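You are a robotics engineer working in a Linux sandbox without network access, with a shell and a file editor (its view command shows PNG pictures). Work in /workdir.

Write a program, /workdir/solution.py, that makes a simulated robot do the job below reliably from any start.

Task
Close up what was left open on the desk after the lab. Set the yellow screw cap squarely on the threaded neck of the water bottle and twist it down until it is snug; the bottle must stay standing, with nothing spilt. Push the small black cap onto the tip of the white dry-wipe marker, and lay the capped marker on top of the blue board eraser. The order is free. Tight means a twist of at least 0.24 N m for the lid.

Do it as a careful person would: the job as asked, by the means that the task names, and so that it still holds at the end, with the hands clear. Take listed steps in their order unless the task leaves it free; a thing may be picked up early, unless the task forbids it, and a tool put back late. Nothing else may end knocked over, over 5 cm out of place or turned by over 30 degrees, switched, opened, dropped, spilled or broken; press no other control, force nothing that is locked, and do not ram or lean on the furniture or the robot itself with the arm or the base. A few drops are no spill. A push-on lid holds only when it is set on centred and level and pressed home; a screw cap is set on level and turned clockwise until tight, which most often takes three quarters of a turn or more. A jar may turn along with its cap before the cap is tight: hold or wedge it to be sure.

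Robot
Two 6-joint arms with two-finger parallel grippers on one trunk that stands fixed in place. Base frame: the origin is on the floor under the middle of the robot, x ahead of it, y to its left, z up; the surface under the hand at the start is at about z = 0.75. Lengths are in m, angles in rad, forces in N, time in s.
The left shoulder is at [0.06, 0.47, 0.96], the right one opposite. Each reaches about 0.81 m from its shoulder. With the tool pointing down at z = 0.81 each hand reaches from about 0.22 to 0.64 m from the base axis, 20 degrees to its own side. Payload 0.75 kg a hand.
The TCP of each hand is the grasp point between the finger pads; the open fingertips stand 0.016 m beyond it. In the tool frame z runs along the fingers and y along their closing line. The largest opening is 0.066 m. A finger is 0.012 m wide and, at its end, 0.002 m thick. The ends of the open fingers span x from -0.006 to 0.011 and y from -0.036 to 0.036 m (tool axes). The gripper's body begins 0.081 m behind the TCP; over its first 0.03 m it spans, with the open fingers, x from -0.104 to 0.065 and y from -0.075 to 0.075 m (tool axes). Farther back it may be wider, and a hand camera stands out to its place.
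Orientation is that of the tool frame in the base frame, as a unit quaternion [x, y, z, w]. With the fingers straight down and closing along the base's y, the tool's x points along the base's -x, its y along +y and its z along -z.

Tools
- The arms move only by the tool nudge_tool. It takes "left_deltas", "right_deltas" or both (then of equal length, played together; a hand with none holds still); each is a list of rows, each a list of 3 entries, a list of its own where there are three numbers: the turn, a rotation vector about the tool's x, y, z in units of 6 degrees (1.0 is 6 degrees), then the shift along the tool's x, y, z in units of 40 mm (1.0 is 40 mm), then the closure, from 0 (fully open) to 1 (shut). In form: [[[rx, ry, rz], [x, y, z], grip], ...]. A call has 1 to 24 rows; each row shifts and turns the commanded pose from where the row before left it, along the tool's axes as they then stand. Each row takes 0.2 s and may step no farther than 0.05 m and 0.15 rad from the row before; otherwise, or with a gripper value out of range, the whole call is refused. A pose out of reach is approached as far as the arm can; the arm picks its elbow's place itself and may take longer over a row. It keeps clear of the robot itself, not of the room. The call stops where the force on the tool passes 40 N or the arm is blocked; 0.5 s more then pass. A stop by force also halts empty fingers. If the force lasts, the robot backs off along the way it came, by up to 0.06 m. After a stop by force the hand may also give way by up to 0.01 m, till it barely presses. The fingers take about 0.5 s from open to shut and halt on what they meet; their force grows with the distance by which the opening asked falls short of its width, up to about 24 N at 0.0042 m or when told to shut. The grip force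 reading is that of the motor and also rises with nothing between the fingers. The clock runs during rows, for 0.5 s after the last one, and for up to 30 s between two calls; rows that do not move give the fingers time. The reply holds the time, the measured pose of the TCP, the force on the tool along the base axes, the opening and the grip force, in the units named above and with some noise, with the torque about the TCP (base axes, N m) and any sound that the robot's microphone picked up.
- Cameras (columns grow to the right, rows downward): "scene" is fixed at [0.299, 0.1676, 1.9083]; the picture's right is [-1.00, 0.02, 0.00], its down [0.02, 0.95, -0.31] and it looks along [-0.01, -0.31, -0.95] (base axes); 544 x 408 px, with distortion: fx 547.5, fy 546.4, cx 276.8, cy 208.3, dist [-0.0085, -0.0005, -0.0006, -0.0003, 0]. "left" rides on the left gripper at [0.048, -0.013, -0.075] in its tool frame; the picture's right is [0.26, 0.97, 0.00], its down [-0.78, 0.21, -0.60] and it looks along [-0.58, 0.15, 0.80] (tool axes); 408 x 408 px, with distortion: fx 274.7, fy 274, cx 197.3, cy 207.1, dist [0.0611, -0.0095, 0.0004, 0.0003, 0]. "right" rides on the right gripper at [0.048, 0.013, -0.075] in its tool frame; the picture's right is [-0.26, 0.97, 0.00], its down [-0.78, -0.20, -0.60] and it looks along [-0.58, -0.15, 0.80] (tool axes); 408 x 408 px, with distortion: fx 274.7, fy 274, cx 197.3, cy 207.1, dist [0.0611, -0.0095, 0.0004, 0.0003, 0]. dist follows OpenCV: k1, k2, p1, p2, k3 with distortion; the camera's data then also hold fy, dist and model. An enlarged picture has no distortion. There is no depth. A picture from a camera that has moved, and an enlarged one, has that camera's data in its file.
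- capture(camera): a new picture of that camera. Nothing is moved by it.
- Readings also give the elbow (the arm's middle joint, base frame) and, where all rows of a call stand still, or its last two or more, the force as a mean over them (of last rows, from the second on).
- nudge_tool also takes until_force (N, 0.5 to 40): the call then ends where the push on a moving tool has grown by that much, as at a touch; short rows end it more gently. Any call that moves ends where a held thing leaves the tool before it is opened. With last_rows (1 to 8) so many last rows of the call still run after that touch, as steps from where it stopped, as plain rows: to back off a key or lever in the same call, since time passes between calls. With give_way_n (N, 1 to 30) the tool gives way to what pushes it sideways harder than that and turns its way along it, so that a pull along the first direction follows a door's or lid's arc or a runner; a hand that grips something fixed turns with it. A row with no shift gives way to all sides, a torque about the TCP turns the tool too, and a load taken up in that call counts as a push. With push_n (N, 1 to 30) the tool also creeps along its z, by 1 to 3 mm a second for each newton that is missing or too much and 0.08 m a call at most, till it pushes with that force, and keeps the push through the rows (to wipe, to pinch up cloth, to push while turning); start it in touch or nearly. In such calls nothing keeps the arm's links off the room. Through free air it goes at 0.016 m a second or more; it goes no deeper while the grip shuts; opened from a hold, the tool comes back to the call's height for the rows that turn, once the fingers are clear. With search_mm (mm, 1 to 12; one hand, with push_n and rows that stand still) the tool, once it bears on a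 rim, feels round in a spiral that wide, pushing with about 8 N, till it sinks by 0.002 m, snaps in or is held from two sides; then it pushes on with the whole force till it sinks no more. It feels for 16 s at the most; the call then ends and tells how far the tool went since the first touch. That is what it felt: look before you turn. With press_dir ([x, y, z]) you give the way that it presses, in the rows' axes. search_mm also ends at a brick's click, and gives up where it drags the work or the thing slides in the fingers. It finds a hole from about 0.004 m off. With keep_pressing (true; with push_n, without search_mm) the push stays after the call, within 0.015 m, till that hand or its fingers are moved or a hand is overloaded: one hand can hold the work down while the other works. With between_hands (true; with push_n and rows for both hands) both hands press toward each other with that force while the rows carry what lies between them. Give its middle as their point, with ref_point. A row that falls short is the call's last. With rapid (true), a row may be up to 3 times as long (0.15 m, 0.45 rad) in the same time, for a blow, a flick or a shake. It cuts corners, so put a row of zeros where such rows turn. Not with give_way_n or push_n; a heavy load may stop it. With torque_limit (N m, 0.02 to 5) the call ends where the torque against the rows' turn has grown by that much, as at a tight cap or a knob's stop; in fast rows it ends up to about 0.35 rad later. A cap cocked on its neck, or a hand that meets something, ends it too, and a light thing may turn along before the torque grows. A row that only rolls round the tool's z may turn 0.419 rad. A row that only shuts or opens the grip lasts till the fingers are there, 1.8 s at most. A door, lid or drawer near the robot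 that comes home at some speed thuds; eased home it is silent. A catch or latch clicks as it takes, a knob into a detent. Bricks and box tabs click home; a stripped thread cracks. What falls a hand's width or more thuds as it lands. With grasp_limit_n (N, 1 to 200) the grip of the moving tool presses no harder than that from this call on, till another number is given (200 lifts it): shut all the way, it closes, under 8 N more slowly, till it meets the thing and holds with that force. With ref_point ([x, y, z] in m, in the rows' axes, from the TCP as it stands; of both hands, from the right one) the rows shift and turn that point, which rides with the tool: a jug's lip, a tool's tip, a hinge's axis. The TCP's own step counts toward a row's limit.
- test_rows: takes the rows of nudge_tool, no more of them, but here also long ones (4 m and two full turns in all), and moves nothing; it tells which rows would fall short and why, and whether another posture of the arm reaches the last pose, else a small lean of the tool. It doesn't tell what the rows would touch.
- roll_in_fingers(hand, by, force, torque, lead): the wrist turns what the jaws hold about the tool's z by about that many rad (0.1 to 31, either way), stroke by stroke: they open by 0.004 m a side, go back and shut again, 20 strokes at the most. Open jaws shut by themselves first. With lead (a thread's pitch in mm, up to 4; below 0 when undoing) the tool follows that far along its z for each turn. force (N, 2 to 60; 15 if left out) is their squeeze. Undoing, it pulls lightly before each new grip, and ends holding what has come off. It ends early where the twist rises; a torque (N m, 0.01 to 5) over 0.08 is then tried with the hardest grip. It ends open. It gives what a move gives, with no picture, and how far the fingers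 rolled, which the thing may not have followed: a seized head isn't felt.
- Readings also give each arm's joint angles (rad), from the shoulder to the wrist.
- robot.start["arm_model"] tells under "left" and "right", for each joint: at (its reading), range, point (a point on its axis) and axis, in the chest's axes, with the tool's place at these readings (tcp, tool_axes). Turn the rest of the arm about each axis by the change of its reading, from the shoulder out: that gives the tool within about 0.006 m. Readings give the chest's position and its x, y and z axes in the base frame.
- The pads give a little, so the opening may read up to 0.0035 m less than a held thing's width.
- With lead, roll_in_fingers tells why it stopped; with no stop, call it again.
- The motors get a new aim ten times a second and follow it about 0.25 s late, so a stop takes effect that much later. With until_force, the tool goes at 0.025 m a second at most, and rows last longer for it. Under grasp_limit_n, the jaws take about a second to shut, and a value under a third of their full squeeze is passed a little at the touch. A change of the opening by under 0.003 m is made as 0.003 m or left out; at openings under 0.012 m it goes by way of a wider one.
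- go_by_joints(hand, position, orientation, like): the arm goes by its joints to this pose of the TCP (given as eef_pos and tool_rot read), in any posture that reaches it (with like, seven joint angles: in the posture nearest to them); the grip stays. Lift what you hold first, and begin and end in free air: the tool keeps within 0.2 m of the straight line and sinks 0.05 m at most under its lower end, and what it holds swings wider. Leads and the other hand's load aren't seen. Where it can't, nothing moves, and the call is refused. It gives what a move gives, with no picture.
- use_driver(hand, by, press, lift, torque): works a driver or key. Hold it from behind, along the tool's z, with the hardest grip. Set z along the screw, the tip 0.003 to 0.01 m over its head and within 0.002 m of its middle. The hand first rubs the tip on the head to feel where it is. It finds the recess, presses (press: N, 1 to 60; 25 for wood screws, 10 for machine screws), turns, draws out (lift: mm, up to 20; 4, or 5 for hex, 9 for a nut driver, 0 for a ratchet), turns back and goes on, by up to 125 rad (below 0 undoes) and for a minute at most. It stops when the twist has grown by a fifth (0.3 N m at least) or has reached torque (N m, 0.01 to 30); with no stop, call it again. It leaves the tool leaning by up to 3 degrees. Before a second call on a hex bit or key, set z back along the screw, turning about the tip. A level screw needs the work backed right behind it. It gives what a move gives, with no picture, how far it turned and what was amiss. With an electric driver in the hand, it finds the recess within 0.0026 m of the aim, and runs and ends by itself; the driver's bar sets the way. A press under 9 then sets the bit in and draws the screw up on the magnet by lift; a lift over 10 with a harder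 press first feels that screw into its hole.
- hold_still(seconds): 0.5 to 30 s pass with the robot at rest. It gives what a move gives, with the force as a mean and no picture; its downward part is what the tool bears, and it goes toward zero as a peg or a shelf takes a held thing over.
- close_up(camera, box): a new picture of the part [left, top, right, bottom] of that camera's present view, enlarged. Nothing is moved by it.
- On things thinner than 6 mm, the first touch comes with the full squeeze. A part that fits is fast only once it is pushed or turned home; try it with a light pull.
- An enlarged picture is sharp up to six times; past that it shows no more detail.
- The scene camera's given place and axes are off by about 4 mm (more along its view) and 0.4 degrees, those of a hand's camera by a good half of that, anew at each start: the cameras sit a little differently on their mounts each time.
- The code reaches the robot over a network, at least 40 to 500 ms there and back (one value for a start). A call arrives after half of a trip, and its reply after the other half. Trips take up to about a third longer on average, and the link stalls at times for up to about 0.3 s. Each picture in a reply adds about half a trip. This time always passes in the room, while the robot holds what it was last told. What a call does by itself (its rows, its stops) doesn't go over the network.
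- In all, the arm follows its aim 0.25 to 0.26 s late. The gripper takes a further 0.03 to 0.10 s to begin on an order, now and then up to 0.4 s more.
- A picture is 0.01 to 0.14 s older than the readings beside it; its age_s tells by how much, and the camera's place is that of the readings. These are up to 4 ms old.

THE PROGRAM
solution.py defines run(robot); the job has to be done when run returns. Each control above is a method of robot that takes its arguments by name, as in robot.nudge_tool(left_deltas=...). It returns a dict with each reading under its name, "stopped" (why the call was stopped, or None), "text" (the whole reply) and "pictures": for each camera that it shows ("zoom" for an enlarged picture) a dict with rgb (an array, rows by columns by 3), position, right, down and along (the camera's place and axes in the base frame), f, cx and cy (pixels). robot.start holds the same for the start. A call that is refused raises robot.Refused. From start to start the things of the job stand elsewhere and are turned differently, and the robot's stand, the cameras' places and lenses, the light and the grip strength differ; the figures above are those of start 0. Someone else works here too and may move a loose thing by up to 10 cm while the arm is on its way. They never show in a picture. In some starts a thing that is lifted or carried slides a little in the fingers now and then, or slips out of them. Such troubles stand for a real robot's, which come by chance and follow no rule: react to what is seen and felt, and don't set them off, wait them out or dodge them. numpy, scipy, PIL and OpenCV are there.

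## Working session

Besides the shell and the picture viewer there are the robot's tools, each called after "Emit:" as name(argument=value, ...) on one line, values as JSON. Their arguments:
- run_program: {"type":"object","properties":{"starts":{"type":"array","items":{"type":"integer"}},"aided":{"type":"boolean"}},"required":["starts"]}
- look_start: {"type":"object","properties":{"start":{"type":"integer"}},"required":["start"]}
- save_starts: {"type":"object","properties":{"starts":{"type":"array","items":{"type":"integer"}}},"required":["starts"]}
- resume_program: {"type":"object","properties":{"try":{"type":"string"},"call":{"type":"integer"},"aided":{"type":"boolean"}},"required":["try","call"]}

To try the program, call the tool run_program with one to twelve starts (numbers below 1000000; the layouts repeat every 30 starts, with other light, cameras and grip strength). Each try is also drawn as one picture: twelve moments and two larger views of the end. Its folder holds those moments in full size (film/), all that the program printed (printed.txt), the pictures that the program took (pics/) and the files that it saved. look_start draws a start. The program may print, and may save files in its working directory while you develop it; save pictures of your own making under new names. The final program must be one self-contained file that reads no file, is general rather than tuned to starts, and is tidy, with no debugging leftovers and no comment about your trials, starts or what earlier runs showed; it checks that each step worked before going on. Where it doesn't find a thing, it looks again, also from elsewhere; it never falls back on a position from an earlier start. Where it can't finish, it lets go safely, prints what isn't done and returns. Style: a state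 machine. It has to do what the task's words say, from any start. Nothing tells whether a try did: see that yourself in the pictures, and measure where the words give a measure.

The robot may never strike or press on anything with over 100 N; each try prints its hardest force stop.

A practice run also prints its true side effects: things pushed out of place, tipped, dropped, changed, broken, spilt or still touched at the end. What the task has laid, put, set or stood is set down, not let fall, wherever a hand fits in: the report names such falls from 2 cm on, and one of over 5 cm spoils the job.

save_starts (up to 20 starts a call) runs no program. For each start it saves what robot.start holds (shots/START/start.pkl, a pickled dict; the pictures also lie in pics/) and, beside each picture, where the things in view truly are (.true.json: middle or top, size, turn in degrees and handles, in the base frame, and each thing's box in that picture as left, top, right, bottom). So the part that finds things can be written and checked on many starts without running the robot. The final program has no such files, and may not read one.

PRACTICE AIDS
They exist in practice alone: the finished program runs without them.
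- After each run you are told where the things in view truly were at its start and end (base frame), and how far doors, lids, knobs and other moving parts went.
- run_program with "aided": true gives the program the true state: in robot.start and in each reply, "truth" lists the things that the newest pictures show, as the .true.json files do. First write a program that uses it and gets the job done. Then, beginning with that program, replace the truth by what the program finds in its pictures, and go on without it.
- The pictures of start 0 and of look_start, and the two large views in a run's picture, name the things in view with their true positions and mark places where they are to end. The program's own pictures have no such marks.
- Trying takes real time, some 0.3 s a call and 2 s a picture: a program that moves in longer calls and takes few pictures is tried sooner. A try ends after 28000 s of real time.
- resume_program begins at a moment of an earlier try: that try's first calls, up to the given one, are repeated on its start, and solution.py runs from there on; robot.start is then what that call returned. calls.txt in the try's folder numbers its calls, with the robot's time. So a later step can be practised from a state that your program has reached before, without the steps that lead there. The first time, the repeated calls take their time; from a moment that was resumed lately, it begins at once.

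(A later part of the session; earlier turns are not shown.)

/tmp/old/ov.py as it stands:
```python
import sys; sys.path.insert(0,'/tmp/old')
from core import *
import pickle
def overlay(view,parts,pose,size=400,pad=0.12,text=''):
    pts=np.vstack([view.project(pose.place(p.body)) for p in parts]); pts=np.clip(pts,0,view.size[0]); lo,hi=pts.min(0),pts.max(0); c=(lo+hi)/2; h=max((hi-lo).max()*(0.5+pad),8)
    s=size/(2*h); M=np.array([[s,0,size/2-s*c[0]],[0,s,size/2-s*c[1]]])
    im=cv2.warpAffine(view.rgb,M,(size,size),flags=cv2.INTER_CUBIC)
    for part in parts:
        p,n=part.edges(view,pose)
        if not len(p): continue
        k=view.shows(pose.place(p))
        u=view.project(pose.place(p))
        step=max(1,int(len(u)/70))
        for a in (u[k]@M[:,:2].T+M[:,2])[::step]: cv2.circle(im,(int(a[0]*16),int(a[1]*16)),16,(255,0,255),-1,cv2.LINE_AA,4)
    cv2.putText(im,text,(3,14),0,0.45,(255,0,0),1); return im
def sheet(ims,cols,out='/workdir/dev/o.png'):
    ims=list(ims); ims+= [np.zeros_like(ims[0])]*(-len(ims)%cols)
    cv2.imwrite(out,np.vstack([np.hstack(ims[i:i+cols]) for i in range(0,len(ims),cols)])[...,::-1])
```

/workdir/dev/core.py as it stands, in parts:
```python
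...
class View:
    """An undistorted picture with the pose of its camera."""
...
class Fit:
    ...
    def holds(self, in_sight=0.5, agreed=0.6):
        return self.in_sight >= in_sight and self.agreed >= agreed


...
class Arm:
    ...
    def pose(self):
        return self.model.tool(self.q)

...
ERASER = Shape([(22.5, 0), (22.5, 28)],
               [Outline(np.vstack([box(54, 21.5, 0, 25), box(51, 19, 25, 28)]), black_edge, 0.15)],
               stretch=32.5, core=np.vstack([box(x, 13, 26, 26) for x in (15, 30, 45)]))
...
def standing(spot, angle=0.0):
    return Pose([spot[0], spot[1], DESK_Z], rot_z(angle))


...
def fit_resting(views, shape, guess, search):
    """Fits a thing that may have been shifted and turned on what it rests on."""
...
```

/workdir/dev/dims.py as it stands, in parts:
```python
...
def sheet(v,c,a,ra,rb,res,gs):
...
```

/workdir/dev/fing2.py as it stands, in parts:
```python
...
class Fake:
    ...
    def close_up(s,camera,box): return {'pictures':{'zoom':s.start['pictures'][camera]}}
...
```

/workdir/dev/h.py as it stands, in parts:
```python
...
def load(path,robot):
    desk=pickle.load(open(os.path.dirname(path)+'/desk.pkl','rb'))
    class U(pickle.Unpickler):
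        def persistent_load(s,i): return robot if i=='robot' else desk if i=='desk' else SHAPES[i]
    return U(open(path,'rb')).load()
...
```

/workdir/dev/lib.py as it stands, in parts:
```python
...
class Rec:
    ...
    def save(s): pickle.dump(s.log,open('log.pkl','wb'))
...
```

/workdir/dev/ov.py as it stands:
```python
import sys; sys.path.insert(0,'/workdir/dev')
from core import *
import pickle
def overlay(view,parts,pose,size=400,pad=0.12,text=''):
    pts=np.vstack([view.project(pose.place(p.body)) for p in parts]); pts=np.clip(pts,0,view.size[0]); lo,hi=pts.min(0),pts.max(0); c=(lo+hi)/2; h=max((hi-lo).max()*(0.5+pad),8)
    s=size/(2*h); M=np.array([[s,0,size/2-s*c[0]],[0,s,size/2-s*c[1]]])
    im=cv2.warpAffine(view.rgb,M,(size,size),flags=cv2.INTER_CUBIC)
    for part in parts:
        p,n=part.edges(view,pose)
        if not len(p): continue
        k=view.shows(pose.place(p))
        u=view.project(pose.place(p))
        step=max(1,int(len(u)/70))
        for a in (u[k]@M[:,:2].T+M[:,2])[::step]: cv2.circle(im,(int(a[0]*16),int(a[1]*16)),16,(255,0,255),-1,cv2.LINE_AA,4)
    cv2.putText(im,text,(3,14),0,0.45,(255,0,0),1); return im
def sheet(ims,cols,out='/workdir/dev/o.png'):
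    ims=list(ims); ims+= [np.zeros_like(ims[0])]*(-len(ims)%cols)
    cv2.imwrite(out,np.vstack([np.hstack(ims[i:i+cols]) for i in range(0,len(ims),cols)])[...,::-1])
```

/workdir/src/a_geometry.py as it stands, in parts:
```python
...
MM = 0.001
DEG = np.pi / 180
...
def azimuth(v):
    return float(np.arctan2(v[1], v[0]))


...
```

View /workdir/dev/ends_053.png

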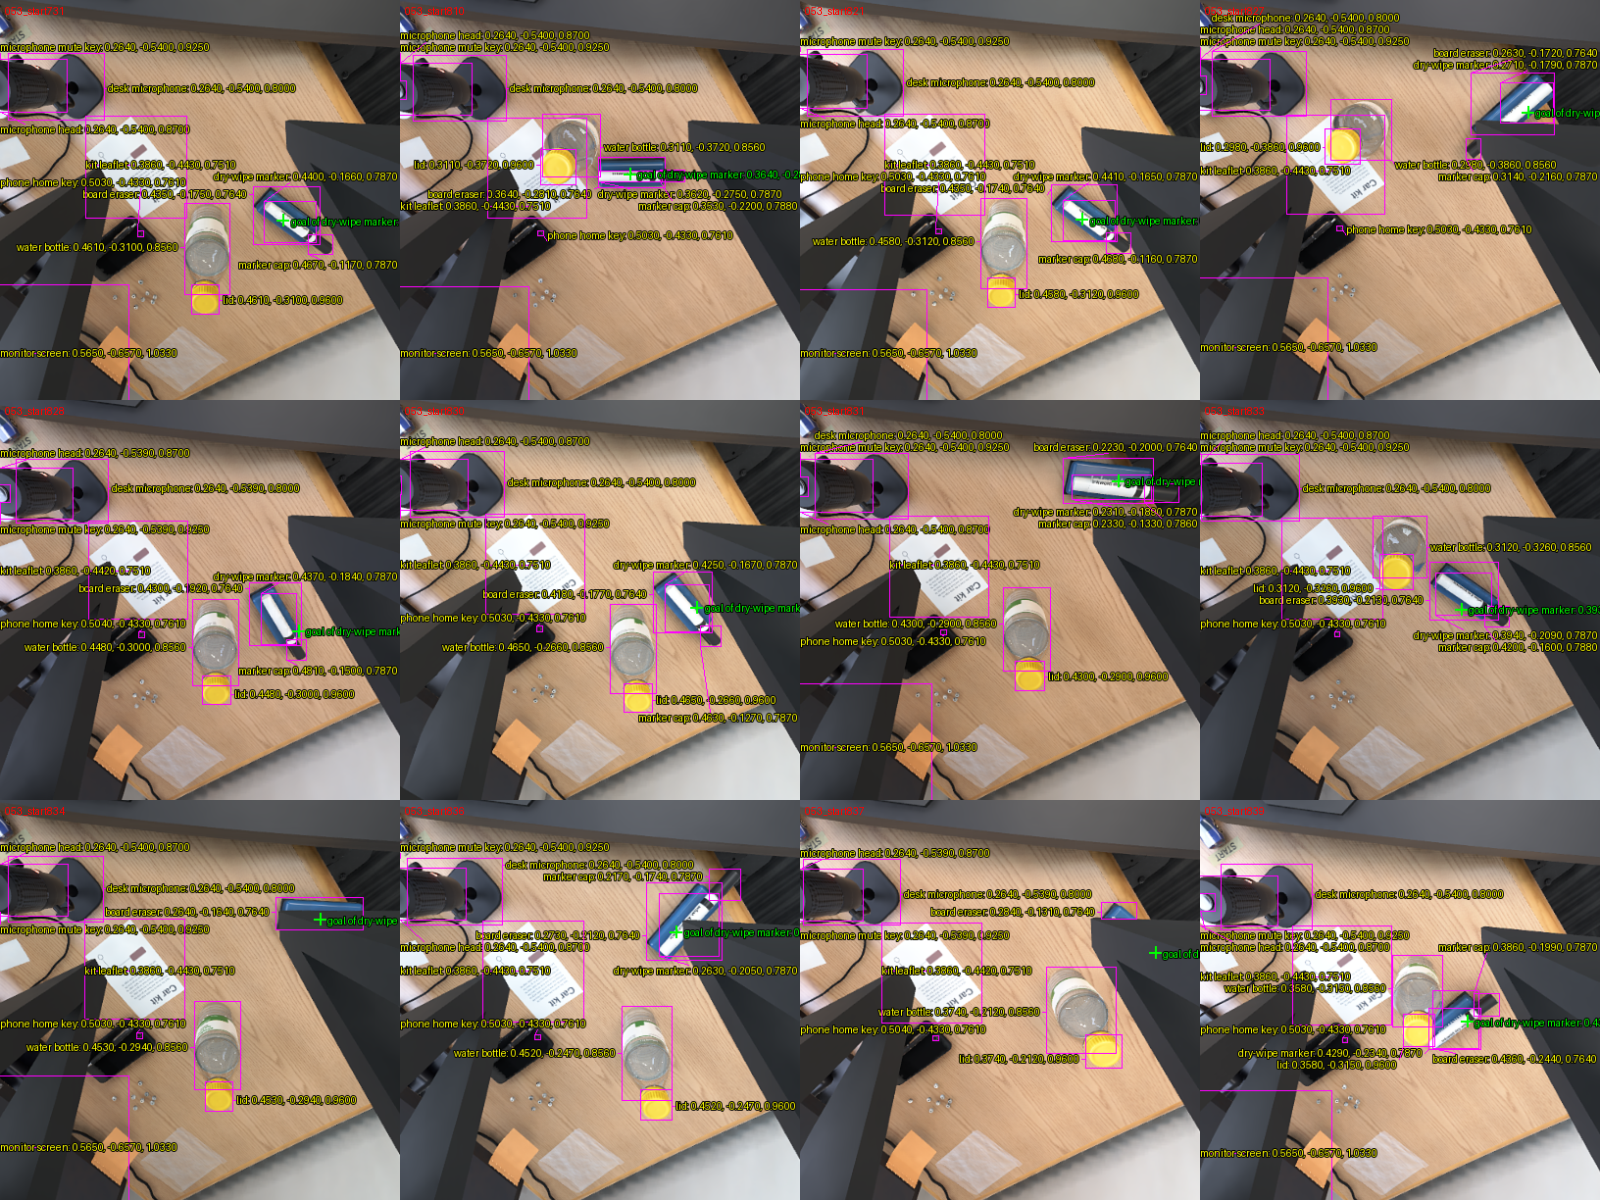

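View /workdir/dev/ends_051.png

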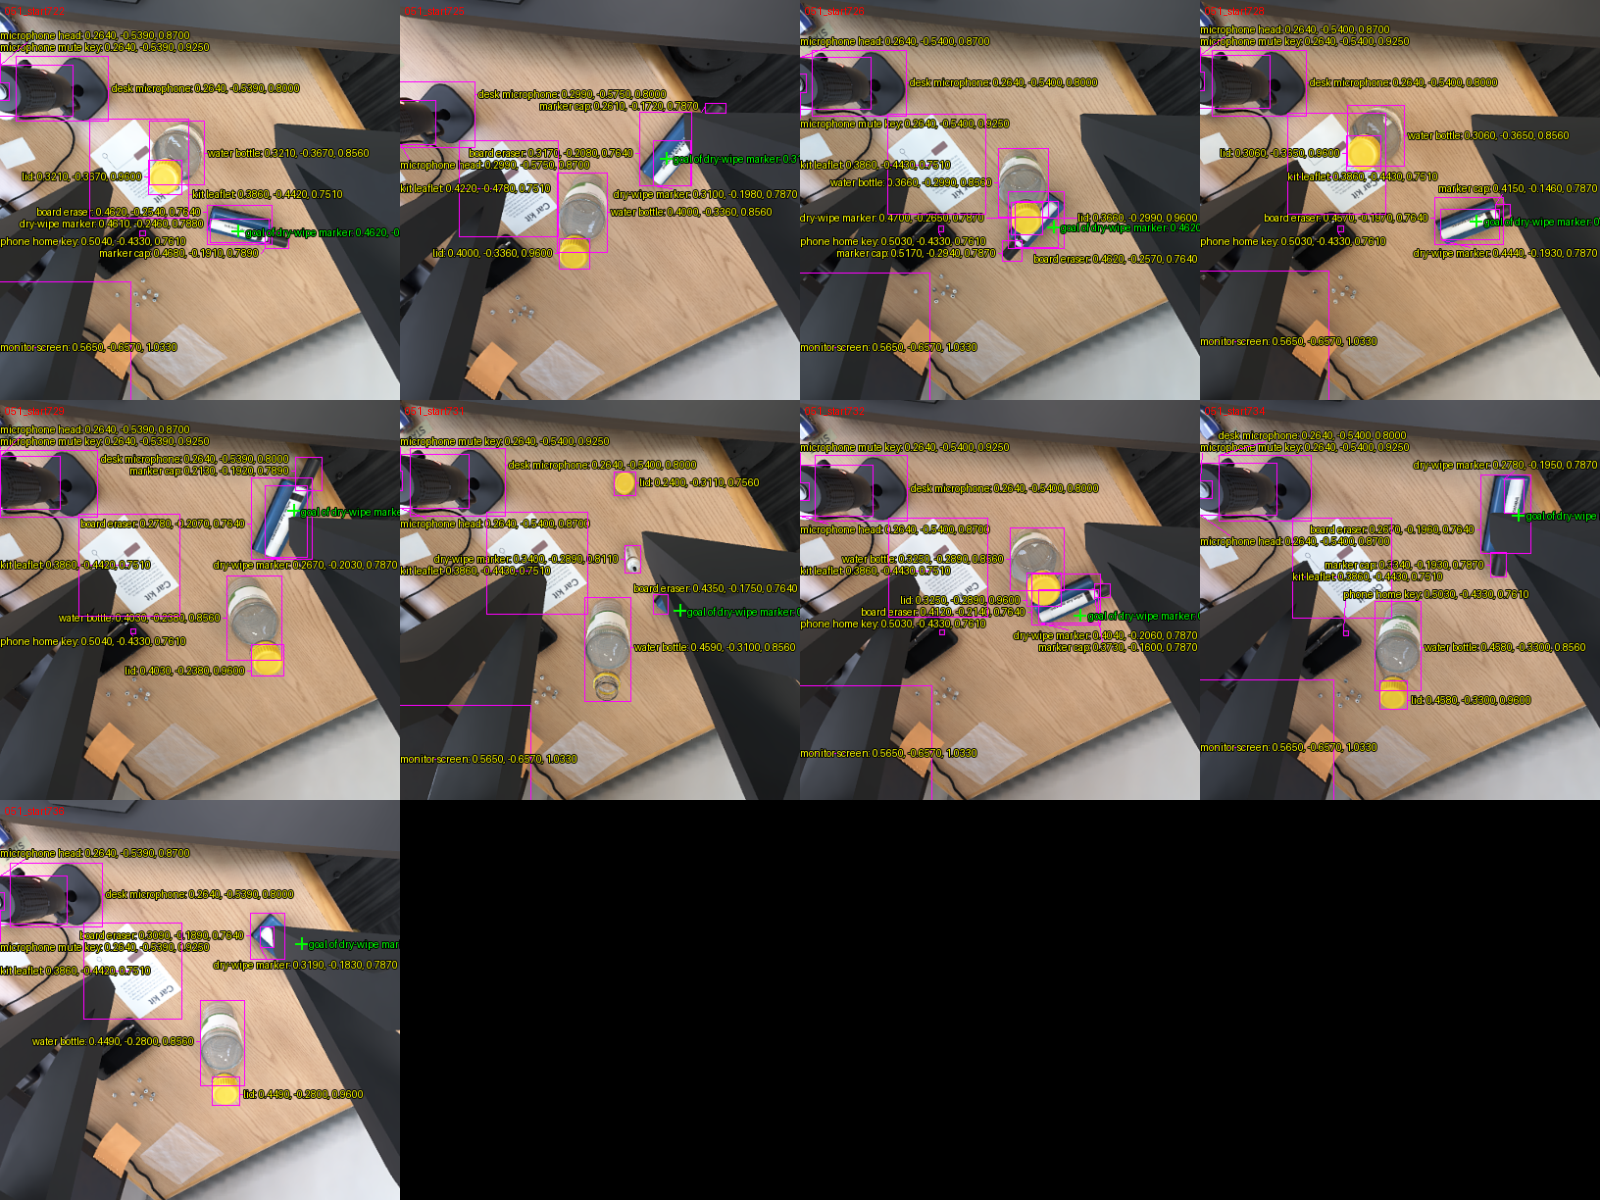

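View /workdir/runs/053_start837/film.png

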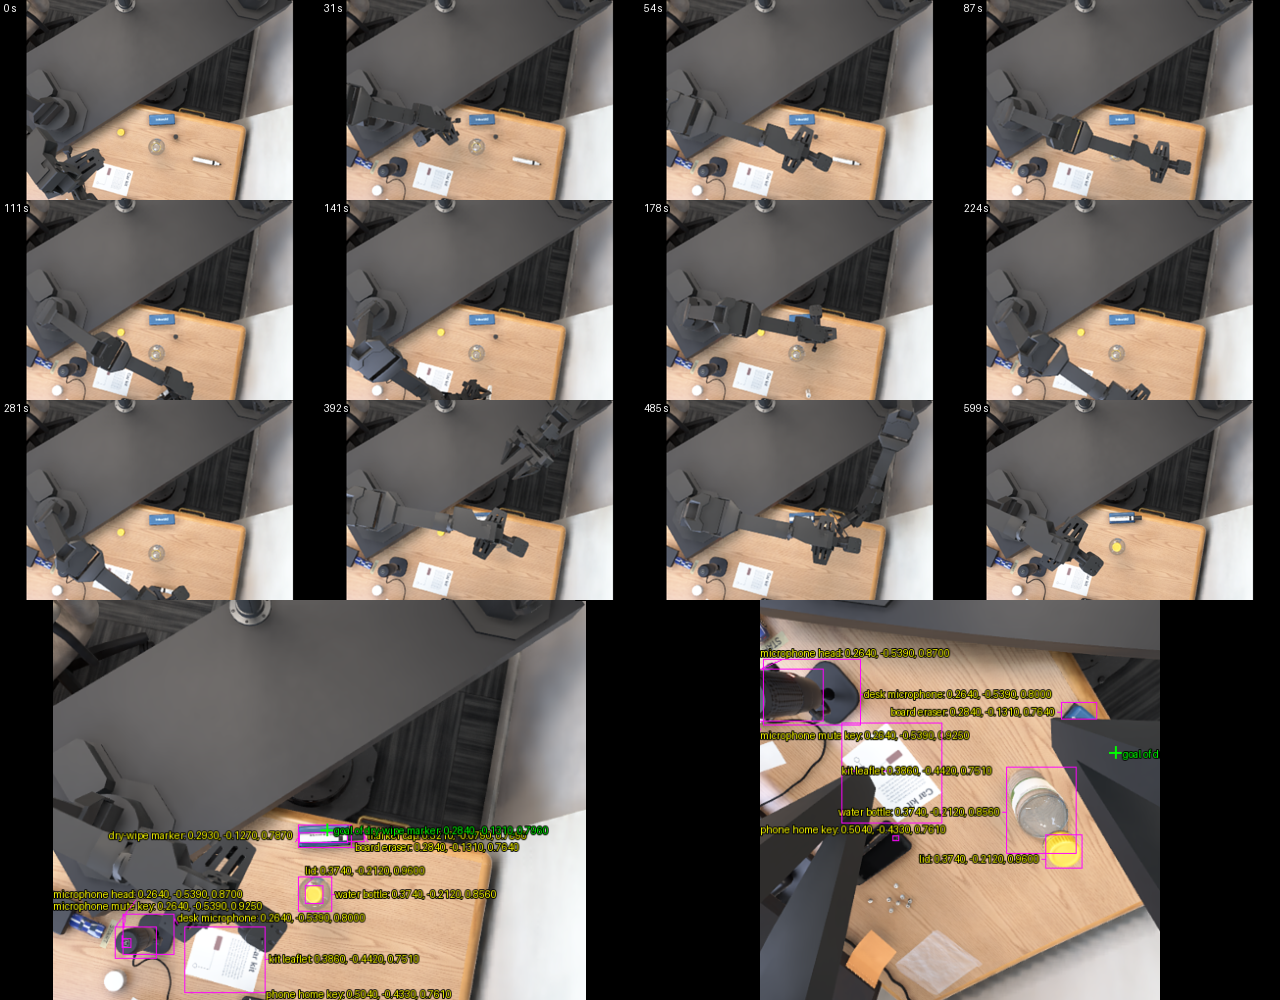

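```bash
cd /workdir && head -c 1500 runs/053_start837/calls.txt; echo; ls runs/053_start837/pics | wc -l; ls runs/053_start837/pics | head -20; cat runs/053_start837/pics/020_*.json | head -50; cat src/c_arm.py
```

```text
1 1.9 s nudge_tool
2 4.5 s nudge_tool
3 4.7 s close_up
4 5.0 s close_up
5 5.2 s close_up
6 5.5 s close_up
7 5.8 s close_up
8 6.0 s close_up
9 9.4 s nudge_tool
10 9.6 s close_up
11 14.3 s nudge_tool
12 14.5 s close_up
13 18.3 s nudge_tool
14 18.5 s close_up
15 22.5 s nudge_tool
16 22.7 s close_up
17 30.5 s nudge_tool
18 30.7 s close_up
19 31.1 s close_up
20 34.3 s nudge_tool
21 36.2 s nudge_tool
22 36.3 s close_up
23 36.9 s close_up
24 38.9 s nudge_tool
25 41.6 s nudge_tool
26 44.7 s nudge_tool
27 45.7 s nudge_tool
28 45.9 s close_up
29 46.1 s close_up
30 46.6 s close_up
31 48.1 s nudge_tool
32 48.3 s close_up
33 48.5 s close_up
34 49.0 s close_up
35 50.8 s nudge_tool
36 51.8 s nudge_tool
37 52.9 s nudge_tool
38 54.3 s nudge_tool
39 54.5 s close_up
40 55.6 s nudge_tool
41 55.8 s close_up
42 56.9 s nudge_tool
43 57.1 s close_up
44 58.2 s nudge_tool
45 58.4 s close_up
46 59.5 s nudge_tool
47 59.7 s close_up
48 60.9 s nudge_tool
49 61.0 s close_up
50 61.2 s close_up
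51 61.7 s close_up
52 63.1 s nudge_tool
53 64.1 s nudge_tool
54 65.2 s nudge_tool
55 66.3 s nudge_tool
56 67.3 s nudge_tool
57 68.4 s nudge_tool
58 69.5 s nudge_tool
59 70.7 s nudge_tool
60 72.0 s nudge_tool
61 73.2 s nudge_tool
62 74.6 s nudge_tool
63 76.3 s nudge_tool
64 76.5 s close_up
65 76.9 s close_up
66 78.6 s nudge_tool
67 79.7 s nudge_tool
68 82.0 s nudge_tool
69 84.0 s nudge_tool
70 84.2 s close_up
71 84.4 s close_up
72 84.8 s close_up
73 86.5 s nudge_tool
74 86.6 s close_up
75 86.8 s close_up
76 87.3 s clos
354
000_left.json
000_left.png
000_right.json
000_right.png
000_scene.json
000_scene.png
003_zoom.json
003_zoom.png
004_zoom.json
004_zoom.png
005_zoom.json
005_zoom.png
007_zoom.json
007_zoom.png
008_zoom.json
008_zoom.png
009_zoom.json
009_zoom.png
011_zoom.json
011_zoom.png
# ---------------------------------------------------------------------- arms

FULL_OPENING = 0.066
LIGHT_GRIP, FULL_GRIP = 11, 200
POSE_WEIGHT = np.diag([1, 1, 1, 0.07, 0.07, 0.07])
FINGERTIP = 0.016
CAMERA_SEAT = {
    "left": Pose([0.048, -0.013, -0.075], [[0.2566, -0.7762, -0.5759], [0.9665, 0.2061, 0.1529],
                                           [0.0, -0.5958, 0.8031]]),
    "right": Pose([0.048, 0.013, -0.075], [[-0.2566, -0.7762, -0.5759], [0.9665, -0.2061, -0.1529],
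                                           [0.0, -0.5958, 0.8031]]),
}
FINGER = np.array([(-72, -20, 22, 5, 26), (-46, -28, 33, 5, 26), (-10, -9, 17, 2, 13), (16, -1.3, 8.8, 0, 2)]) * MM
HAND_BOXES = np.array([(-22, 20, -75, 75, -96, -72), (20, 64, -25, 25, -90, -66), (-35, 20, -25, 25, -130, -95),
                       (-104, -40, -25, 25, -135, -98), (-24, 24, -30, 30, -200, -130)]) * MM


def finger_shape(side, opening):
    """Points on one finger in the tool frame, from its sections (z, x from, x to, y from, y to)."""
    points = []
    for z in np.r_[-72, -59, -46, -34, -22, -10, -1, 8, 16] * MM:
        x0, x1, y0, y1 = (np.interp(z, FINGER[:, 0], FINGER[:, k]) for k in range(1, 5))
        points += [[x, side * (opening / 2 + y), z] for x in np.linspace(x0, x1, 4) for y in (y0, y1)]
    return np.array(points)


@lru_cache(maxsize=None)
def hand_shape(opening_mm):
    """Points on the hand; the room that each needs beside things, and above what it works on."""
    points = [finger_shape(side, opening_mm * MM) for side in (-1, 1)]
    for limits in HAND_BOXES.reshape(-1, 3, 2):
        steps = [np.linspace(low, high, int((high - low) / 0.016) + 2) for low, high in limits]
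        grid = np.stack(np.meshgrid(*steps), -1).reshape(-1, 3)
        points.append(grid[np.any(np.isclose(grid, limits[:, 0]) | np.isclose(grid, limits[:, 1]), 1)])
    points = np.vstack(points)
    height = FINGERTIP - points[:, 2]
    return points, np.interp(height, [0, 0.08], [3 * MM, 8 * MM]), np.interp(height, [0, 0.08], [MM, 8 * MM])


class ArmModel:
    """Learns from located pictures where the tool truly is for given joint readings.

    The unknowns are the frame's shift and turn, the joints' zero errors, their sag under the
    arm's weight, and a small error of the tool frame.
    """

    SPREAD = np.r_[[0.008] * 3, [0.008] * 3, [0.015] * 3, [0.04] * 3, 0.002, 0.002, 0.02, 0.02,
                   [0.001] * 3, [0.005] * 3]
    NOISE = np.diag(np.r_[[0.35 * MM] * 3, [0.1 * DEG] * 3] ** 2)

    def __init__(self, shoulder):
        self.shoulder = shoulder
        self.x, self.covariance = np.zeros(len(self.SPREAD)), np.diag(self.SPREAD ** 2)
        self.last_q, self.last_rest = np.zeros(6), np.zeros(6)

    def smooth(self, q, x):
        tool, points, axes = chain(self.shoulder, q)
        masses = np.array([(points[1] + points[2]) / 2, (points[2] + points[3]) / 2,
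                           points[3] + 0.08 * tool.axis])
        true_q = q + x[6:12]
        for joint, first, give in zip((1, 2, 3, 4), (0, 1, 2, 2), x[12:16]):
            lever = (masses[first:] - points[joint]).sum(0)
            true_q[joint] += give * 8.0 * (lever[0] * axes[joint, 1] - lever[1] * axes[joint, 0])
        pose = chain(self.shoulder, true_q)[0] @ Pose(x[16:19], turn(x[19:22]))
        middle, frame_turn = np.array([0.4, -0.2, DESK_Z]), turn(x[3:6])
        return Pose(middle + x[:3] + frame_turn @ (pose.p - middle), frame_turn @ pose.R)

    def tool(self, q):
        rest = self.last_rest * np.exp(-np.sum((q - self.last_q) ** 2) / 0.6 ** 2)
        return self.smooth(q, self.x).moved(rest[:3], rest[3:])

    def joints(self, tool):
        """The joint readings at which the tool truly stands at this pose, or None."""
        q = joints_for(self.shoulder, tool)
        if q is None:
            return None
        for _ in range(6):
            gap = self.tool(q).gap_to(tool)
            if np.abs(gap).max() < 1e-4:
                break
            q = q + damped_step(jacobian(self.shoulder, q), gap, 0.004)
        return q

    def learn(self, q, tool, covariance):
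        """Takes in a measured tool pose, unless it contradicts all that is known."""
        expected = self.smooth(q, self.x)
        slopes = np.array([expected.gap_to(self.smooth(q, self.x + 1e-4 * e)) / 1e-4
                           for e in np.eye(len(self.x))]).T
        spread = slopes @ self.covariance @ slopes.T + self.NOISE + covariance
        surprise = expected.gap_to(tool)
        if surprise @ np.linalg.solve(spread + 60 * self.NOISE, surprise) > 40:
            return False
        gain = self.covariance @ slopes.T @ np.linalg.inv(spread)
        self.x = self.x + gain @ surprise
        self.covariance = self.covariance - gain @ slopes @ self.covariance
        rest = self.smooth(q, self.x).gap_to(tool)
        self.last_q, self.last_rest = q, 4 * self.NOISE @ np.linalg.solve(4 * self.NOISE + covariance, rest)
        return True


def damped_step(slopes, gap, damping):
    weight = np.r_[1, 1, 1, 0.2, 0.2, 0.2]
    a = slopes * weight[:, None]
    return np.linalg.solve(a.T @ a + damping ** 2 * np.eye(6), a.T @ (gap * weight))


class Arm:
    """One arm, moved in true coordinates, with its joints' friction made up for."""

    LEAD = np.array([[-2, -33, -6, -1, -6, -4], [2, 3, 2, 4, 2, 3]]) * 1e-3
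    STIFFNESS = np.array([100.0, 280.0, 240.0, 15.0, 37.0, 10.0])

    def __init__(self, robot, side, desk):
        self.robot, self.side, self.desk = robot, side, desk
        start, model = robot.start, robot.start["arm_model"][side]
        self.shoulder = np.array(start["chest position"]).round(2) + model["point"][1]
        self.signs = np.ones(6) if model["axis"][0][2] > 0 else np.array([-1, 1, 1, -1, 1, -1.0])
        self.model = ArmModel(self.shoulder)
        self.camera, self.first_view = CAMERA_SEAT[side], View(start["pictures"][side])
        self.lead = self.LEAD.copy()
        self.closure, self.seated = 0.0, False
        self.sightings, self.doubted = [], []
        self.weight, self.heard = 0.0, ""
        self.read(start)
        self.command = self.q.copy()
        self.sent = chain(self.shoulder, self.q)[0]
        self.load = np.zeros(6)

    def read(self, reply):
        self.heard += str(reply.get("heard", ""))
        degrees = np.round(np.array(reply[self.side + "_joint angles"])[[0, 1, 3, 4, 5, 6]] / DEG, 1)
        rough = degrees * DEG * self.signs
        self.measured = Pose(reply[self.side + "_eef_pos"],
                             Rotation.from_quat(reply[self.side + "_tool_rot"]).as_matrix())
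        trust = np.r_[[6.0] * 3, [0.55] * 3]
        slopes = jacobian(self.shoulder, rough) * trust[:, None]
        gap = chain(self.shoulder, rough)[0].gap_to(self.measured) * trust
        self.q = rough + np.linalg.solve(slopes.T @ slopes + np.eye(6), slopes.T @ gap)
        self.opening = reply[self.side + "_width"]
        self.twist = -np.dot(reply[self.side + "_wrist_torque"], self.measured.axis)

    @property
    def pose(self):
        return self.model.tool(self.q)

    def rows_to(self, commands):
        rows = []
        for q in commands:
            goal = chain(self.shoulder, q)[0]
            gap = self.sent.gap_to(goal)
            count = int(max(np.linalg.norm(gap[:3]) / 0.048, np.linalg.norm(gap[3:]) / 0.145)) + 1
            for left in range(count, 0, -1):
                following = self.sent.toward(goal, 1 / left)
                step = self.sent.inverse() @ following
                rows.append([(turn_of(step.R) / (6 * DEG)).tolist(), (step.p / 0.04).tolist(), self.closure])
                self.sent = following
            self.command = q
        return rows

    def still(self, count):
        return [[[0, 0, 0], [0, 0, 0], self.closure]] * count

    def play(self, rows, **options):
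        for first in range(0, len(rows), 24):
            reply = self.robot.nudge_tool(**{self.side + "_deltas": rows[first:first + 24]}, **options)
            self.read(reply)
            if reply["stopped"] or "out of reach" in reply["text"]:
                self.start_afresh(reply)
                raise Setback(f"the {self.side} arm was stopped: {reply['stopped'] or 'out of reach'}")

    def start_afresh(self, reply):
        """Makes the place where the arm stands its commanded one, as the robot does by itself after a stop."""
        if not reply["stopped"]:
            place, turned_by, angles = (reply[self.side + key] for key in ("_eef_pos", "_tool_rot", "_joint angles"))
            with suppress(self.robot.Refused):
                self.read(self.robot.go_by_joints(hand=self.side, position=place, orientation=turned_by, like=angles))
        self.command, self.sent, self.load = self.q.copy(), self.measured, np.zeros(6)

    def strain(self, q, push):
        """How far the joints give when the tool bears down with so many newtons."""
        return -jacobian(self.shoulder, q)[2] * (push - self.weight) / self.STIFFNESS

    def follow(self, path):
        """Moves through joint angles in free air, and learns the shoulder's friction on the way."""
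        offset = np.clip(self.command - self.q - self.load, *self.lead)
        previous, commands = self.q, []
        for q in path:
            moves = np.abs(q - previous) > 1.5e-3
            offset = np.where(moves, np.where(q > previous, self.lead[1], self.lead[0]), offset)
            previous, self.load = np.where(moves, q, previous), self.strain(q, 0)
            commands.append(q + offset + self.load)
        last_step = path[-1][1] - (path[-2] if len(path) > 1 else self.q)[1]
        self.play(self.rows_to(commands) + self.still(1))
        if abs(last_step) > 4e-3 and not self.weight:
            way = int(last_step > 0)
            seen = np.clip(self.command[1] - self.q[1] - self.LEAD[way, 1], -0.015, 0.015) + self.LEAD[way, 1]
            self.lead[way, 1] += 0.4 * (seen - self.lead[way, 1])

    def joints(self, tool):
        q = self.model.joints(tool)
        if q is None or np.any(q < JOINT_LOW + 0.02) or np.any(q > JOINT_HIGH - 0.02):
            raise Setback(f"the {self.side} arm cannot reach a pose")
        return q

    def move(self, goal, step=0.02):
        """Moves straight to a tool pose."""
        start = self.pose
        count = int(np.linalg.norm(start.gap_to(goal) * [1, 1, 1, 0.25, 0.25, 0.25]) / step) + 1
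        self.follow([self.joints(start.toward(goal, (index + 1) / count)) for index in range(count)])

    def dip(self, depth):
        """Lowers the tool by the shoulder alone, which disturbs its place least."""
        command = self.command.copy()
        command[1] = self.q[1] - depth / jacobian(self.shoulder, self.q)[2, 1] + self.lead[1, 1] + self.load[1]
        self.play(self.rows_to([(self.command + command) / 2, command]) + self.still(1))

    def bear(self, goal, push):
        """Bears down with about so many newtons, at any height, and steers toward the rest of the goal."""
        q = self.joints(goal.moved(UP * (self.pose.p[2] - goal.p[2])))
        load = self.strain(q, push)
        command = self.command + 0.6 * (q - self.q) + load - self.load
        command[1], command[5], self.load = self.q[1] + self.lead[1, 1] + load[1], q[5], load
        self.play(self.rows_to([(self.command + command) / 2, command]) + self.still(2))

    def relax(self):
        """Takes the strain out of the joints, so that the hand stays where it is when it lets go."""
        self.load = self.strain(self.q, 0)
        self.play(self.rows_to([self.q + self.lead.mean(0) + self.load]) + self.still(1))

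    def settle(self, goal, within, weight=POSE_WEIGHT, tries=12):
        """Trims the pose until its weighted gap to the goal is within so much."""
        for attempt in range(tries):
            gap = weight @ self.pose.gap_to(goal)
            if np.linalg.norm(gap) < within * (1 + attempt / tries):
                return True
            slopes = weight @ jacobian(self.shoulder, self.q)
            offset = self.command[1] - self.q[1] - self.load[1]
            for reluctance in (0.02, 0.25):
                damping = np.diag([0.02, reluctance, 0.02, 0.01, 0.01, 0.01]) ** 2
                step = np.linalg.solve(slopes.T @ slopes + damping, slopes.T @ gap)
                slack = self.lead[int(step[1] > 0), 1] - offset
                if abs(slack) < 0.015:
                    break
            else:
                step[1] = step[1] + slack / 0.7 if abs(step[1]) > 1.5e-3 else 0
            self.play(self.rows_to([self.command + 0.7 * step]) + self.still(1))
        return False

    def hover(self, goal, height, within, point=(0, 0, 0), tries=12):
        """Comes to rest about so far above the goal, where a dip takes this point of the tool to its place."""
        arc = jacobian(self.shoulder, self.joints(goal))[:, 1]
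        arc = arc / arc[2]
        weight = POSE_WEIGHT @ lever(goal.R @ point) @ (np.eye(6) - np.outer(arc, np.eye(6)[2]))
        above = goal.moved(height * arc[:3], height * arc[3:])
        for attempt in range(tries):
            gap, leeway = self.pose.gap_to(above), max(4, 2 + 2 * attempt) * MM
            if np.linalg.norm(weight @ gap) > 6 * MM or not -leeway < gap[2] < height - 1.5 * MM:
                self.move(above, 0.005)
                continue
            if np.linalg.norm(weight @ gap) < within * (1 + attempt / tries):
                return True
            slopes = np.vstack([weight, 0.07 * np.eye(6)[2]]) @ jacobian(self.shoulder, self.q) * [1, 0, 1, 1, 1, 1]
            wanted = np.r_[weight @ gap, 0.07 * gap[2]]
            step = np.linalg.solve(slopes.T @ slopes + 0.01 ** 2 * np.eye(6), slopes.T @ wanted)
            command = self.command + 0.7 * step
            command[1] = self.q[1] + self.lead[:, 1].mean() + self.load[1]
            self.play(self.rows_to([command]) + self.still(1))
        self.relax()
        return False

    def grip(self, opening, limit=FULL_GRIP):
        closure = float(np.clip(1 - opening / FULL_OPENING, 0, 1))
        if closure != self.closure:
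            self.closure = closure
            self.play(self.still(3), grasp_limit_n=limit)

    def picture(self, around=None, width=None):
        """A picture of this hand's camera, placed by the model; enlarged around a point if given."""
        whole = self.preview(self.pose)
        size = np.array(whole.size)
        window = np.r_[0, 0, size]
        if around is not None:
            half = np.clip(width / 2 / whole.pixel_size(around), size[0] / 12, size[0] / 2)
            middle = np.clip(whole.project(around), half, size - half)
            window = np.r_[middle - half, middle + half]
        view = View(self.robot.close_up(camera=self.side, box=[int(v) for v in window])["pictures"]["zoom"])
        view.pose = whole.pose
        return view

    def preview(self, tool):
        """The camera's field of view at a tool pose, with the fingers in it."""
        view = copy.copy(self.first_view)
        view.pose = tool @ self.camera
        self.hide_fingers(view)
        return view

    def hide_fingers(self, view):
        tool = view.pose @ self.camera.inverse()
        for side in (-1, 1):
            view.hide(tool.place(finger_shape(side, self.opening)), int(1 + view.K[0, 0] / 200))

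    def look(self, around=None, width=None):
        """Takes a picture. A whole picture also finds the hand's true pose on the desk map."""
        view = self.picture(around, width)
        if around is None and not self.seated and self.opening > FULL_OPENING - MM:
            self.seat_camera(view)
        self.hide_fingers(view)
        if around is None:
            covariance = self.desk.locate(view)
            if covariance is None or not self.take_in(self.q, view.pose, covariance):
                view.pose = self.pose @ self.camera
            if len(self.doubted) > max(1, min(len(self.sightings), 3)):
                self.relearn(self.doubted)
        return view

    def take_in(self, q, camera, covariance):
        """Lets the model learn from a located picture; tells whether it fits what the model knew."""
        tool = camera @ self.camera.inverse()
        carry = lever(tool.p - camera.p)
        fits = self.model.learn(q, tool, carry @ covariance @ carry.T)
        if fits:
            self.sightings.append((q, camera, covariance))
        self.doubted = [] if fits else self.doubted + [(q, camera, covariance)]
        return fits

    def relearn(self, sightings):
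        self.model, self.sightings, self.doubted = ArmModel(self.shoulder), [], []
        for sighting in sightings:
            self.take_in(*sighting)

    def seat_camera(self, view):
        """Finds how the camera truly sits on the hand, from the open fingertips in its picture."""
        view.pose = self.camera
        far = np.sign(-self.camera.p[1])
        parts = []
        for side, (inner, outer) in ((far, (-4.6, 13.9)), (-far, (-2.5, 14.9))):
            corners = [(-1.2, 16), (8.8, 16), (outer, 0), (inner, 0)]
            body = np.array([[x * MM, side * self.opening / 2, z * MM] for x, z in corners])
            parts.append(Outline(body, black_edge, 0.12, lambda points, eye: points[:, 2] > 2 * MM))
        fit = fit_outline([view], parts, lambda x: Pose(x[:3], turn(x[3:])),
                          np.r_[[4 * MM] * 3, [0.1 * DEG] * 3], 7 * MM)
        if fit.holds(0.9, 0.85):
            self.camera, self.seated = fit.pose.inverse() @ self.camera, True
            self.relearn(self.sightings)
        view.pose = self.pose @ self.camera

    def bulk(self, q, tool, opening):
        """Points on the hand and forearm, with the room that each needs beside things and above the desk."""
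        points, beside, above = hand_shape(round(opening / MM))
        elbow = self.shoulder + rot_z(q[0]) @ rot_y(q[1]) @ UPPER_ARM
        forearm = np.linspace(tool.p - HAND * tool.axis, elbow, 10)
        return np.vstack([tool.place(points), forearm]), np.r_[beside, [0.05] * 10], np.r_[above, [0.05] * 10]

cat: 'runs/053_start837/pics/020_*.json': No such file or directory
```

```bash
cd /workdir/dev && cat > t_eshift.py <<'E'
from h import *
import json,sys
from PIL import Image
run=sys.argv[1]; x,y,a=map(float,sys.argv[2:5])
last=None
for f in sorted(glob.glob(f'/workdir/runs/{run}/pics/*_zoom.json')):
    d=json.load(open(f))
    if d['position'][2]<1.5: continue
    d['rgb']=np.array(Image.open(f[:-4]+'png').convert('RGB')); v=View(d)
    g=last or standing([x,y],a*DEG)
    fit=fit_resting([v],ERASER,g,8*MM)
    if fit.holds(0.9,0.4):
        last=fit.pose; print(os.path.basename(f)[:3],d.get('time'),fit.pose.p[:2]*1e3,'%.1f %.2f'%(azimuth(fit.pose.R[:,0])/DEG,fit.agreed))
E
python t_eshift.py 053_start837 0.29 -0.136 60; cat ../runs/053_start837/pics/011_zoom.json
```

```text
005 None [ 296.   -144.85] 59.3 0.99
034 None [ 295.55 -144.89] 59.3 0.79
039 None [ 295.61 -144.92] 59.3 0.82
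058 None [ 295.76 -145.01] 59.3 0.88
083 None [ 295.78 -145.01] 59.2 0.88
087 None [ 295.79 -144.98] 59.3 0.92
104 None [ 295.92 -144.94] 59.2 0.94
116 None [ 295.65 -145.  ] 59.3 0.92
121 None [ 295.62 -144.98] 59.3 0.91
142 None [ 295.93 -144.94] 59.2 0.95
157 None [ 295.63 -144.99] 59.3 0.93
183 None [ 295.65 -144.95] 59.3 0.95
232 None [ 295.59 -144.91] 59.3 0.88
245 None [ 295.92 -144.91] 59.2 0.96
258 None [ 295.64 -144.98] 59.3 0.93
263 None [ 295.6 -145. ] 59.3 0.91
267 None [ 295.59 -145.01] 59.3 0.91
315 None [ 290.01 -140.77] 59.4 0.89
319 None [ 289.99 -140.75] 59.4 0.88
349 None [ 289.78 -140.45] 59.2 0.56
399 None [ 290.01 -140.71] 59.4 0.84
403 None [ 290.   -140.74] 59.3 0.84
484 None [ 289.7  -140.63] 59.2 0.55
487 None [ 289.7  -140.51] 59.2 0.56
491 None [ 289.76 -140.6 ] 59.1 0.57
529 None [ 290.03 -140.51] 59.4 0.90
{"position": [0.24, -0.3283, 1.2046], "right": [-0.0932, 0.9936, -0.0649], "down": [0.9197, 0.1109, 0.3765], "along": [0.3813, -0.0246, -0.9241], "f": 282.1, "cx": 197.7, "cy": 207.0, "age_s": 0.018}
```

```bash
cd /workdir/dev && cat > t_seq.py <<'E'
import sys,glob,json,os,numpy as np
from PIL import Image,ImageDraw
run,a,b=sys.argv[1],int(sys.argv[2]),int(sys.argv[3])
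fs=[f for f in sorted(glob.glob(f'/workdir/runs/{run}/pics/*_zoom.png')) if a<=int(os.path.basename(f)[:3])<=b and json.load(open(f[:-3]+'json'))['position'][2]<1.5]
W=300;n=5;sheet=Image.new('RGB',(W*n,W*((len(fs)+n-1)//n)))
for i,f in enumerate(fs):
    d=json.load(open(f[:-3]+'json'))
    im=Image.open(f).convert('RGB').resize((W,W)); ImageDraw.Draw(im).text((5,5),os.path.basename(f)[:3]+' %s'%d['position'],fill=(255,0,0)); sheet.paste(im,(W*(i%n),W*(i//n)))
sheet.save('/workdir/dev/o.png'); print(len(fs))
E
python t_seq.py 053_start837 267 316; sed -n 255,305p ../runs/053_start837/calls.txt | tr '\n' ';'
```

```text
10
255 321.4 s close_up;256 321.6 s close_up;257 322.0 s close_up;258 323.8 s nudge_tool;259 323.9 s close_up;260 324.1 s close_up;261 324.5 s close_up;262 327.1 s nudge_tool;263 328.2 s nudge_tool;264 329.3 s nudge_tool;265 330.4 s nudge_tool;266 331.4 s nudge_tool;267 332.7 s nudge_tool;268 333.9 s nudge_tool;269 335.2 s nudge_tool;270 336.7 s nudge_tool;271 338.5 s nudge_tool;272 338.6 s close_up;273 339.1 s close_up;274 341.7 s nudge_tool;275 344.3 s nudge_tool;276 346.4 s nudge_tool;277 347.5 s nudge_tool;278 347.6 s close_up;279 347.8 s close_up;280 348.3 s close_up;281 349.9 s nudge_tool;282 350.0 s close_up;283 350.2 s close_up;284 350.7 s close_up;285 352.4 s nudge_tool;286 353.5 s nudge_tool;287 354.6 s nudge_tool;288 356.0 s nudge_tool;289 356.2 s close_up;290 357.3 s nudge_tool;291 357.5 s close_up;292 358.6 s nudge_tool;293 358.8 s close_up;294 360.0 s nudge_tool;295 360.1 s close_up;296 361.3 s nudge_tool;297 361.4 s close_up;298 362.6 s nudge_tool;299 362.7 s close_up;300 363.9 s nudge_tool;301 364.0 s close_up;302 365.2 s nudge_tool;303 365.3 s close_up;304 366.5 s nudge_tool;305 366.6 s close_up;
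```

View /workdir/dev/o.png

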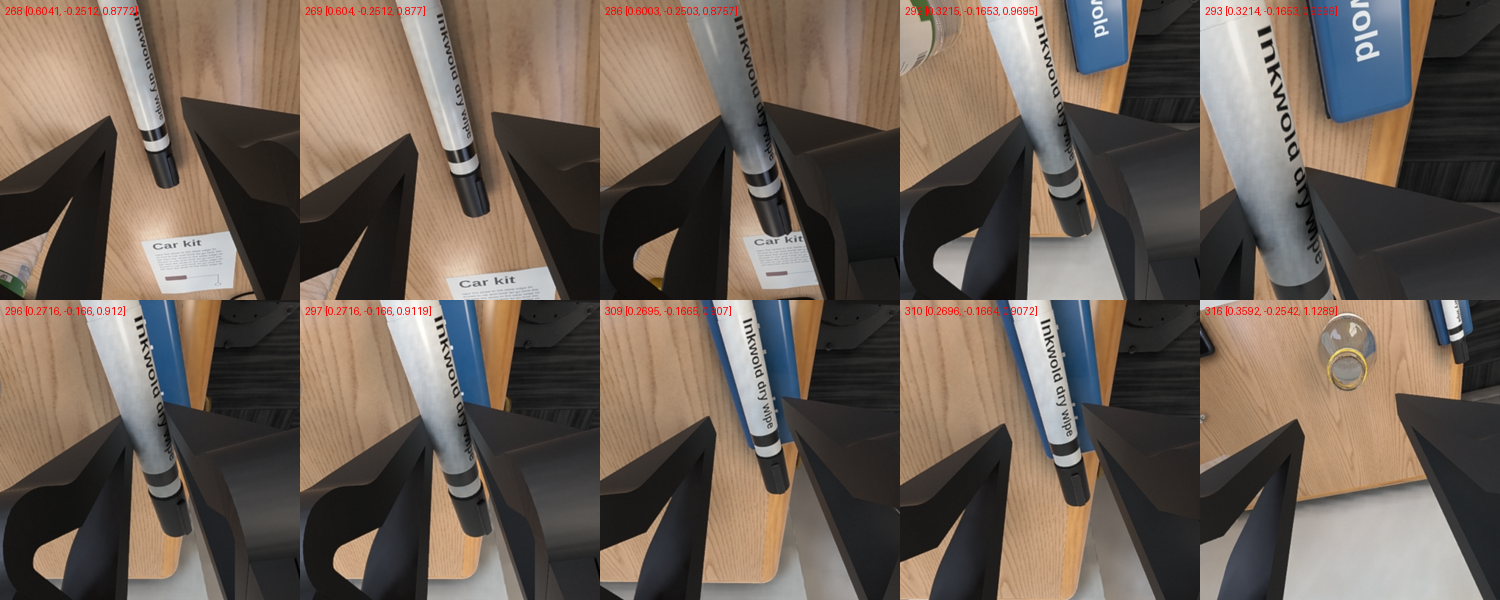

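```bash
cd /workdir/dev && cat > t_sink.py <<'E'
import glob,pickle,re,os,numpy as np
np.set_printoptions(precision=1,suppress=True,linewidth=200)
for d in sorted(glob.glob('/workdir/runs/0[2-5]*')):
    if not os.path.exists(d+'/log.pkl') or not os.path.exists(d+'/out.txt'): continue
    L=[l for l in open(d+'/out.txt') if l.startswith('==')]
    marks=[(l.split()[1],int(l.split()[3])) for l in L]
    if not any(m[0]=='lay_on_eraser' for m in marks): continue
    try: log=pickle.load(open(d+'/log.pkl','rb'))
    except Exception: continue
    base=marks[0][1]
    for (n,a),(_,b) in zip(marks,marks[1:]):
        if n!='lay_on_eraser': continue
        seq=[(k,r) for nm,k,r in log[a-base+1:b-base+1] if nm=='nudge_tool' and 'right_deltas' in k]
        for i in range(4,len(seq)):
            if seq[i-1][0]['right_deltas'][-1][2]==1 and seq[i][0]['right_deltas'][-1][2]<1:
                P=[np.array(r['right_eef_pos'])*1e3 for k,r in seq[i-4:i+1]]
                E=[t['centre'] for nm,k,r in log[a-base+1:b-base+1] for t in r.get('truth',[]) if t['name']=='board eraser']
                print(d.split('/')[-1],'dz',np.diff([p[2] for p in P]),'on opening',P[-1]-P[-2],'eraser moved',(np.array(E[-1])-E[0])*1e3 if E else None)
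E
python t_sink.py
```

```text
047_start513 dz [-4.7 -0.4 -0.2 -1.3] on opening [-0.3 -0.6 -1.3] eraser moved [-1.  0.  0.]
048_start22 dz [-5.6 -0.1  0.  -0.1] on opening [-0.3 -0.1 -0.1] eraser moved [0. 0. 0.]
048_start513 dz [-5.5 -0.3 -0.1 -1.3] on opening [-0.7 -0.6 -1.3] eraser moved [0. 0. 0.]
```

```bash
cd /workdir && python - <<'E'
import glob,json,os
run='runs/053_start837'
calls=[l.split() for l in open(run+'/calls.txt')]
cu=[c for c in calls if c[-1]=='close_up']
fs=sorted(glob.glob(run+'/pics/*_zoom.json'))
print(len(cu),len(fs),len(calls))
print(' '.join(c[0]+c[-1][0] for c in calls[225:330]))
print(' '.join(os.path.basename(f)[:3]+('S' if json.load(open(f))['position'][2]>1.5 else 'h') for f in fs if 240<int(os.path.basename(f)[:3])<330))
for c,f in zip(cu,fs):
    n=int(os.path.basename(f)[:3])
    if 260<n<320: print(c[0],n,end=' | ')
E
```

```text
174 174 506
226c 227n 228n 229c 230c 231c 232n 233c 234c 235c 236n 237n 238n 239n 240n 241n 242n 243n 244n 245n 246n 247n 248n 249n 250n 251c 252n 253n 254n 255c 256c 257c 258n 259c 260c 261c 262n 263n 264n 265n 266n 267n 268n 269n 270n 271n 272c 273c 274n 275n 276n 277n 278c 279c 280c 281n 282c 283c 284c 285n 286n 287n 288n 289c 290n 291c 292n 293c 294n 295c 296n 297c 298n 299c 300n 301c 302n 303c 304n 305c 306n 307c 308n 309c 310n 311c 312c 313c 314n 315n 316n 317n 318n 319n 320n 321n 322n 323n 324c 325c 326n 327c 328c 329c 330n
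241h 245S 246h 247h 258S 259h 260h 263S 264h 265h 267S 268h 269h 286h 291S 292h 293h 295S 296h 297h 309h 310h 315S 316h 317h 319S 320h 321h 327h 329h
229 263 | 230 264 | 231 265 | 233 267 | 234 268 | 235 269 | 251 286 | 255 291 | 256 292 | 257 293 | 259 295 | 260 296 | 261 297 | 272 309 | 273 310 | 278 315 | 279 316 | 280 317 | 282 319 | 
```

```bash
cd /workdir && cat > solution.py <<'E'
import numpy as np
def run(robot):
    def show(tag,r):
        print(tag,r['right_eef_pos'],r['right_tool_rot'],r['right_force'],r['right_width'])
        c=robot.capture(camera='right')
        for t in c.get('truth',[]):
            if t['name'] in('board eraser','dry-wipe marker'): print('    ',t['name'],t['centre'],t['yaw'],t['tilt'])
    show('start',robot.start)
    robot.close_up(camera='right',box=[120,100,360,340])
    for c in (0.70,0.6,0.5):
        show('open %.2f'%c,robot.nudge_tool(right_deltas=[[[0,0,0],[0,0,0],c]]*3))
    robot.close_up(camera='right',box=[120,100,360,340])
E
```

```text
(no output)
```

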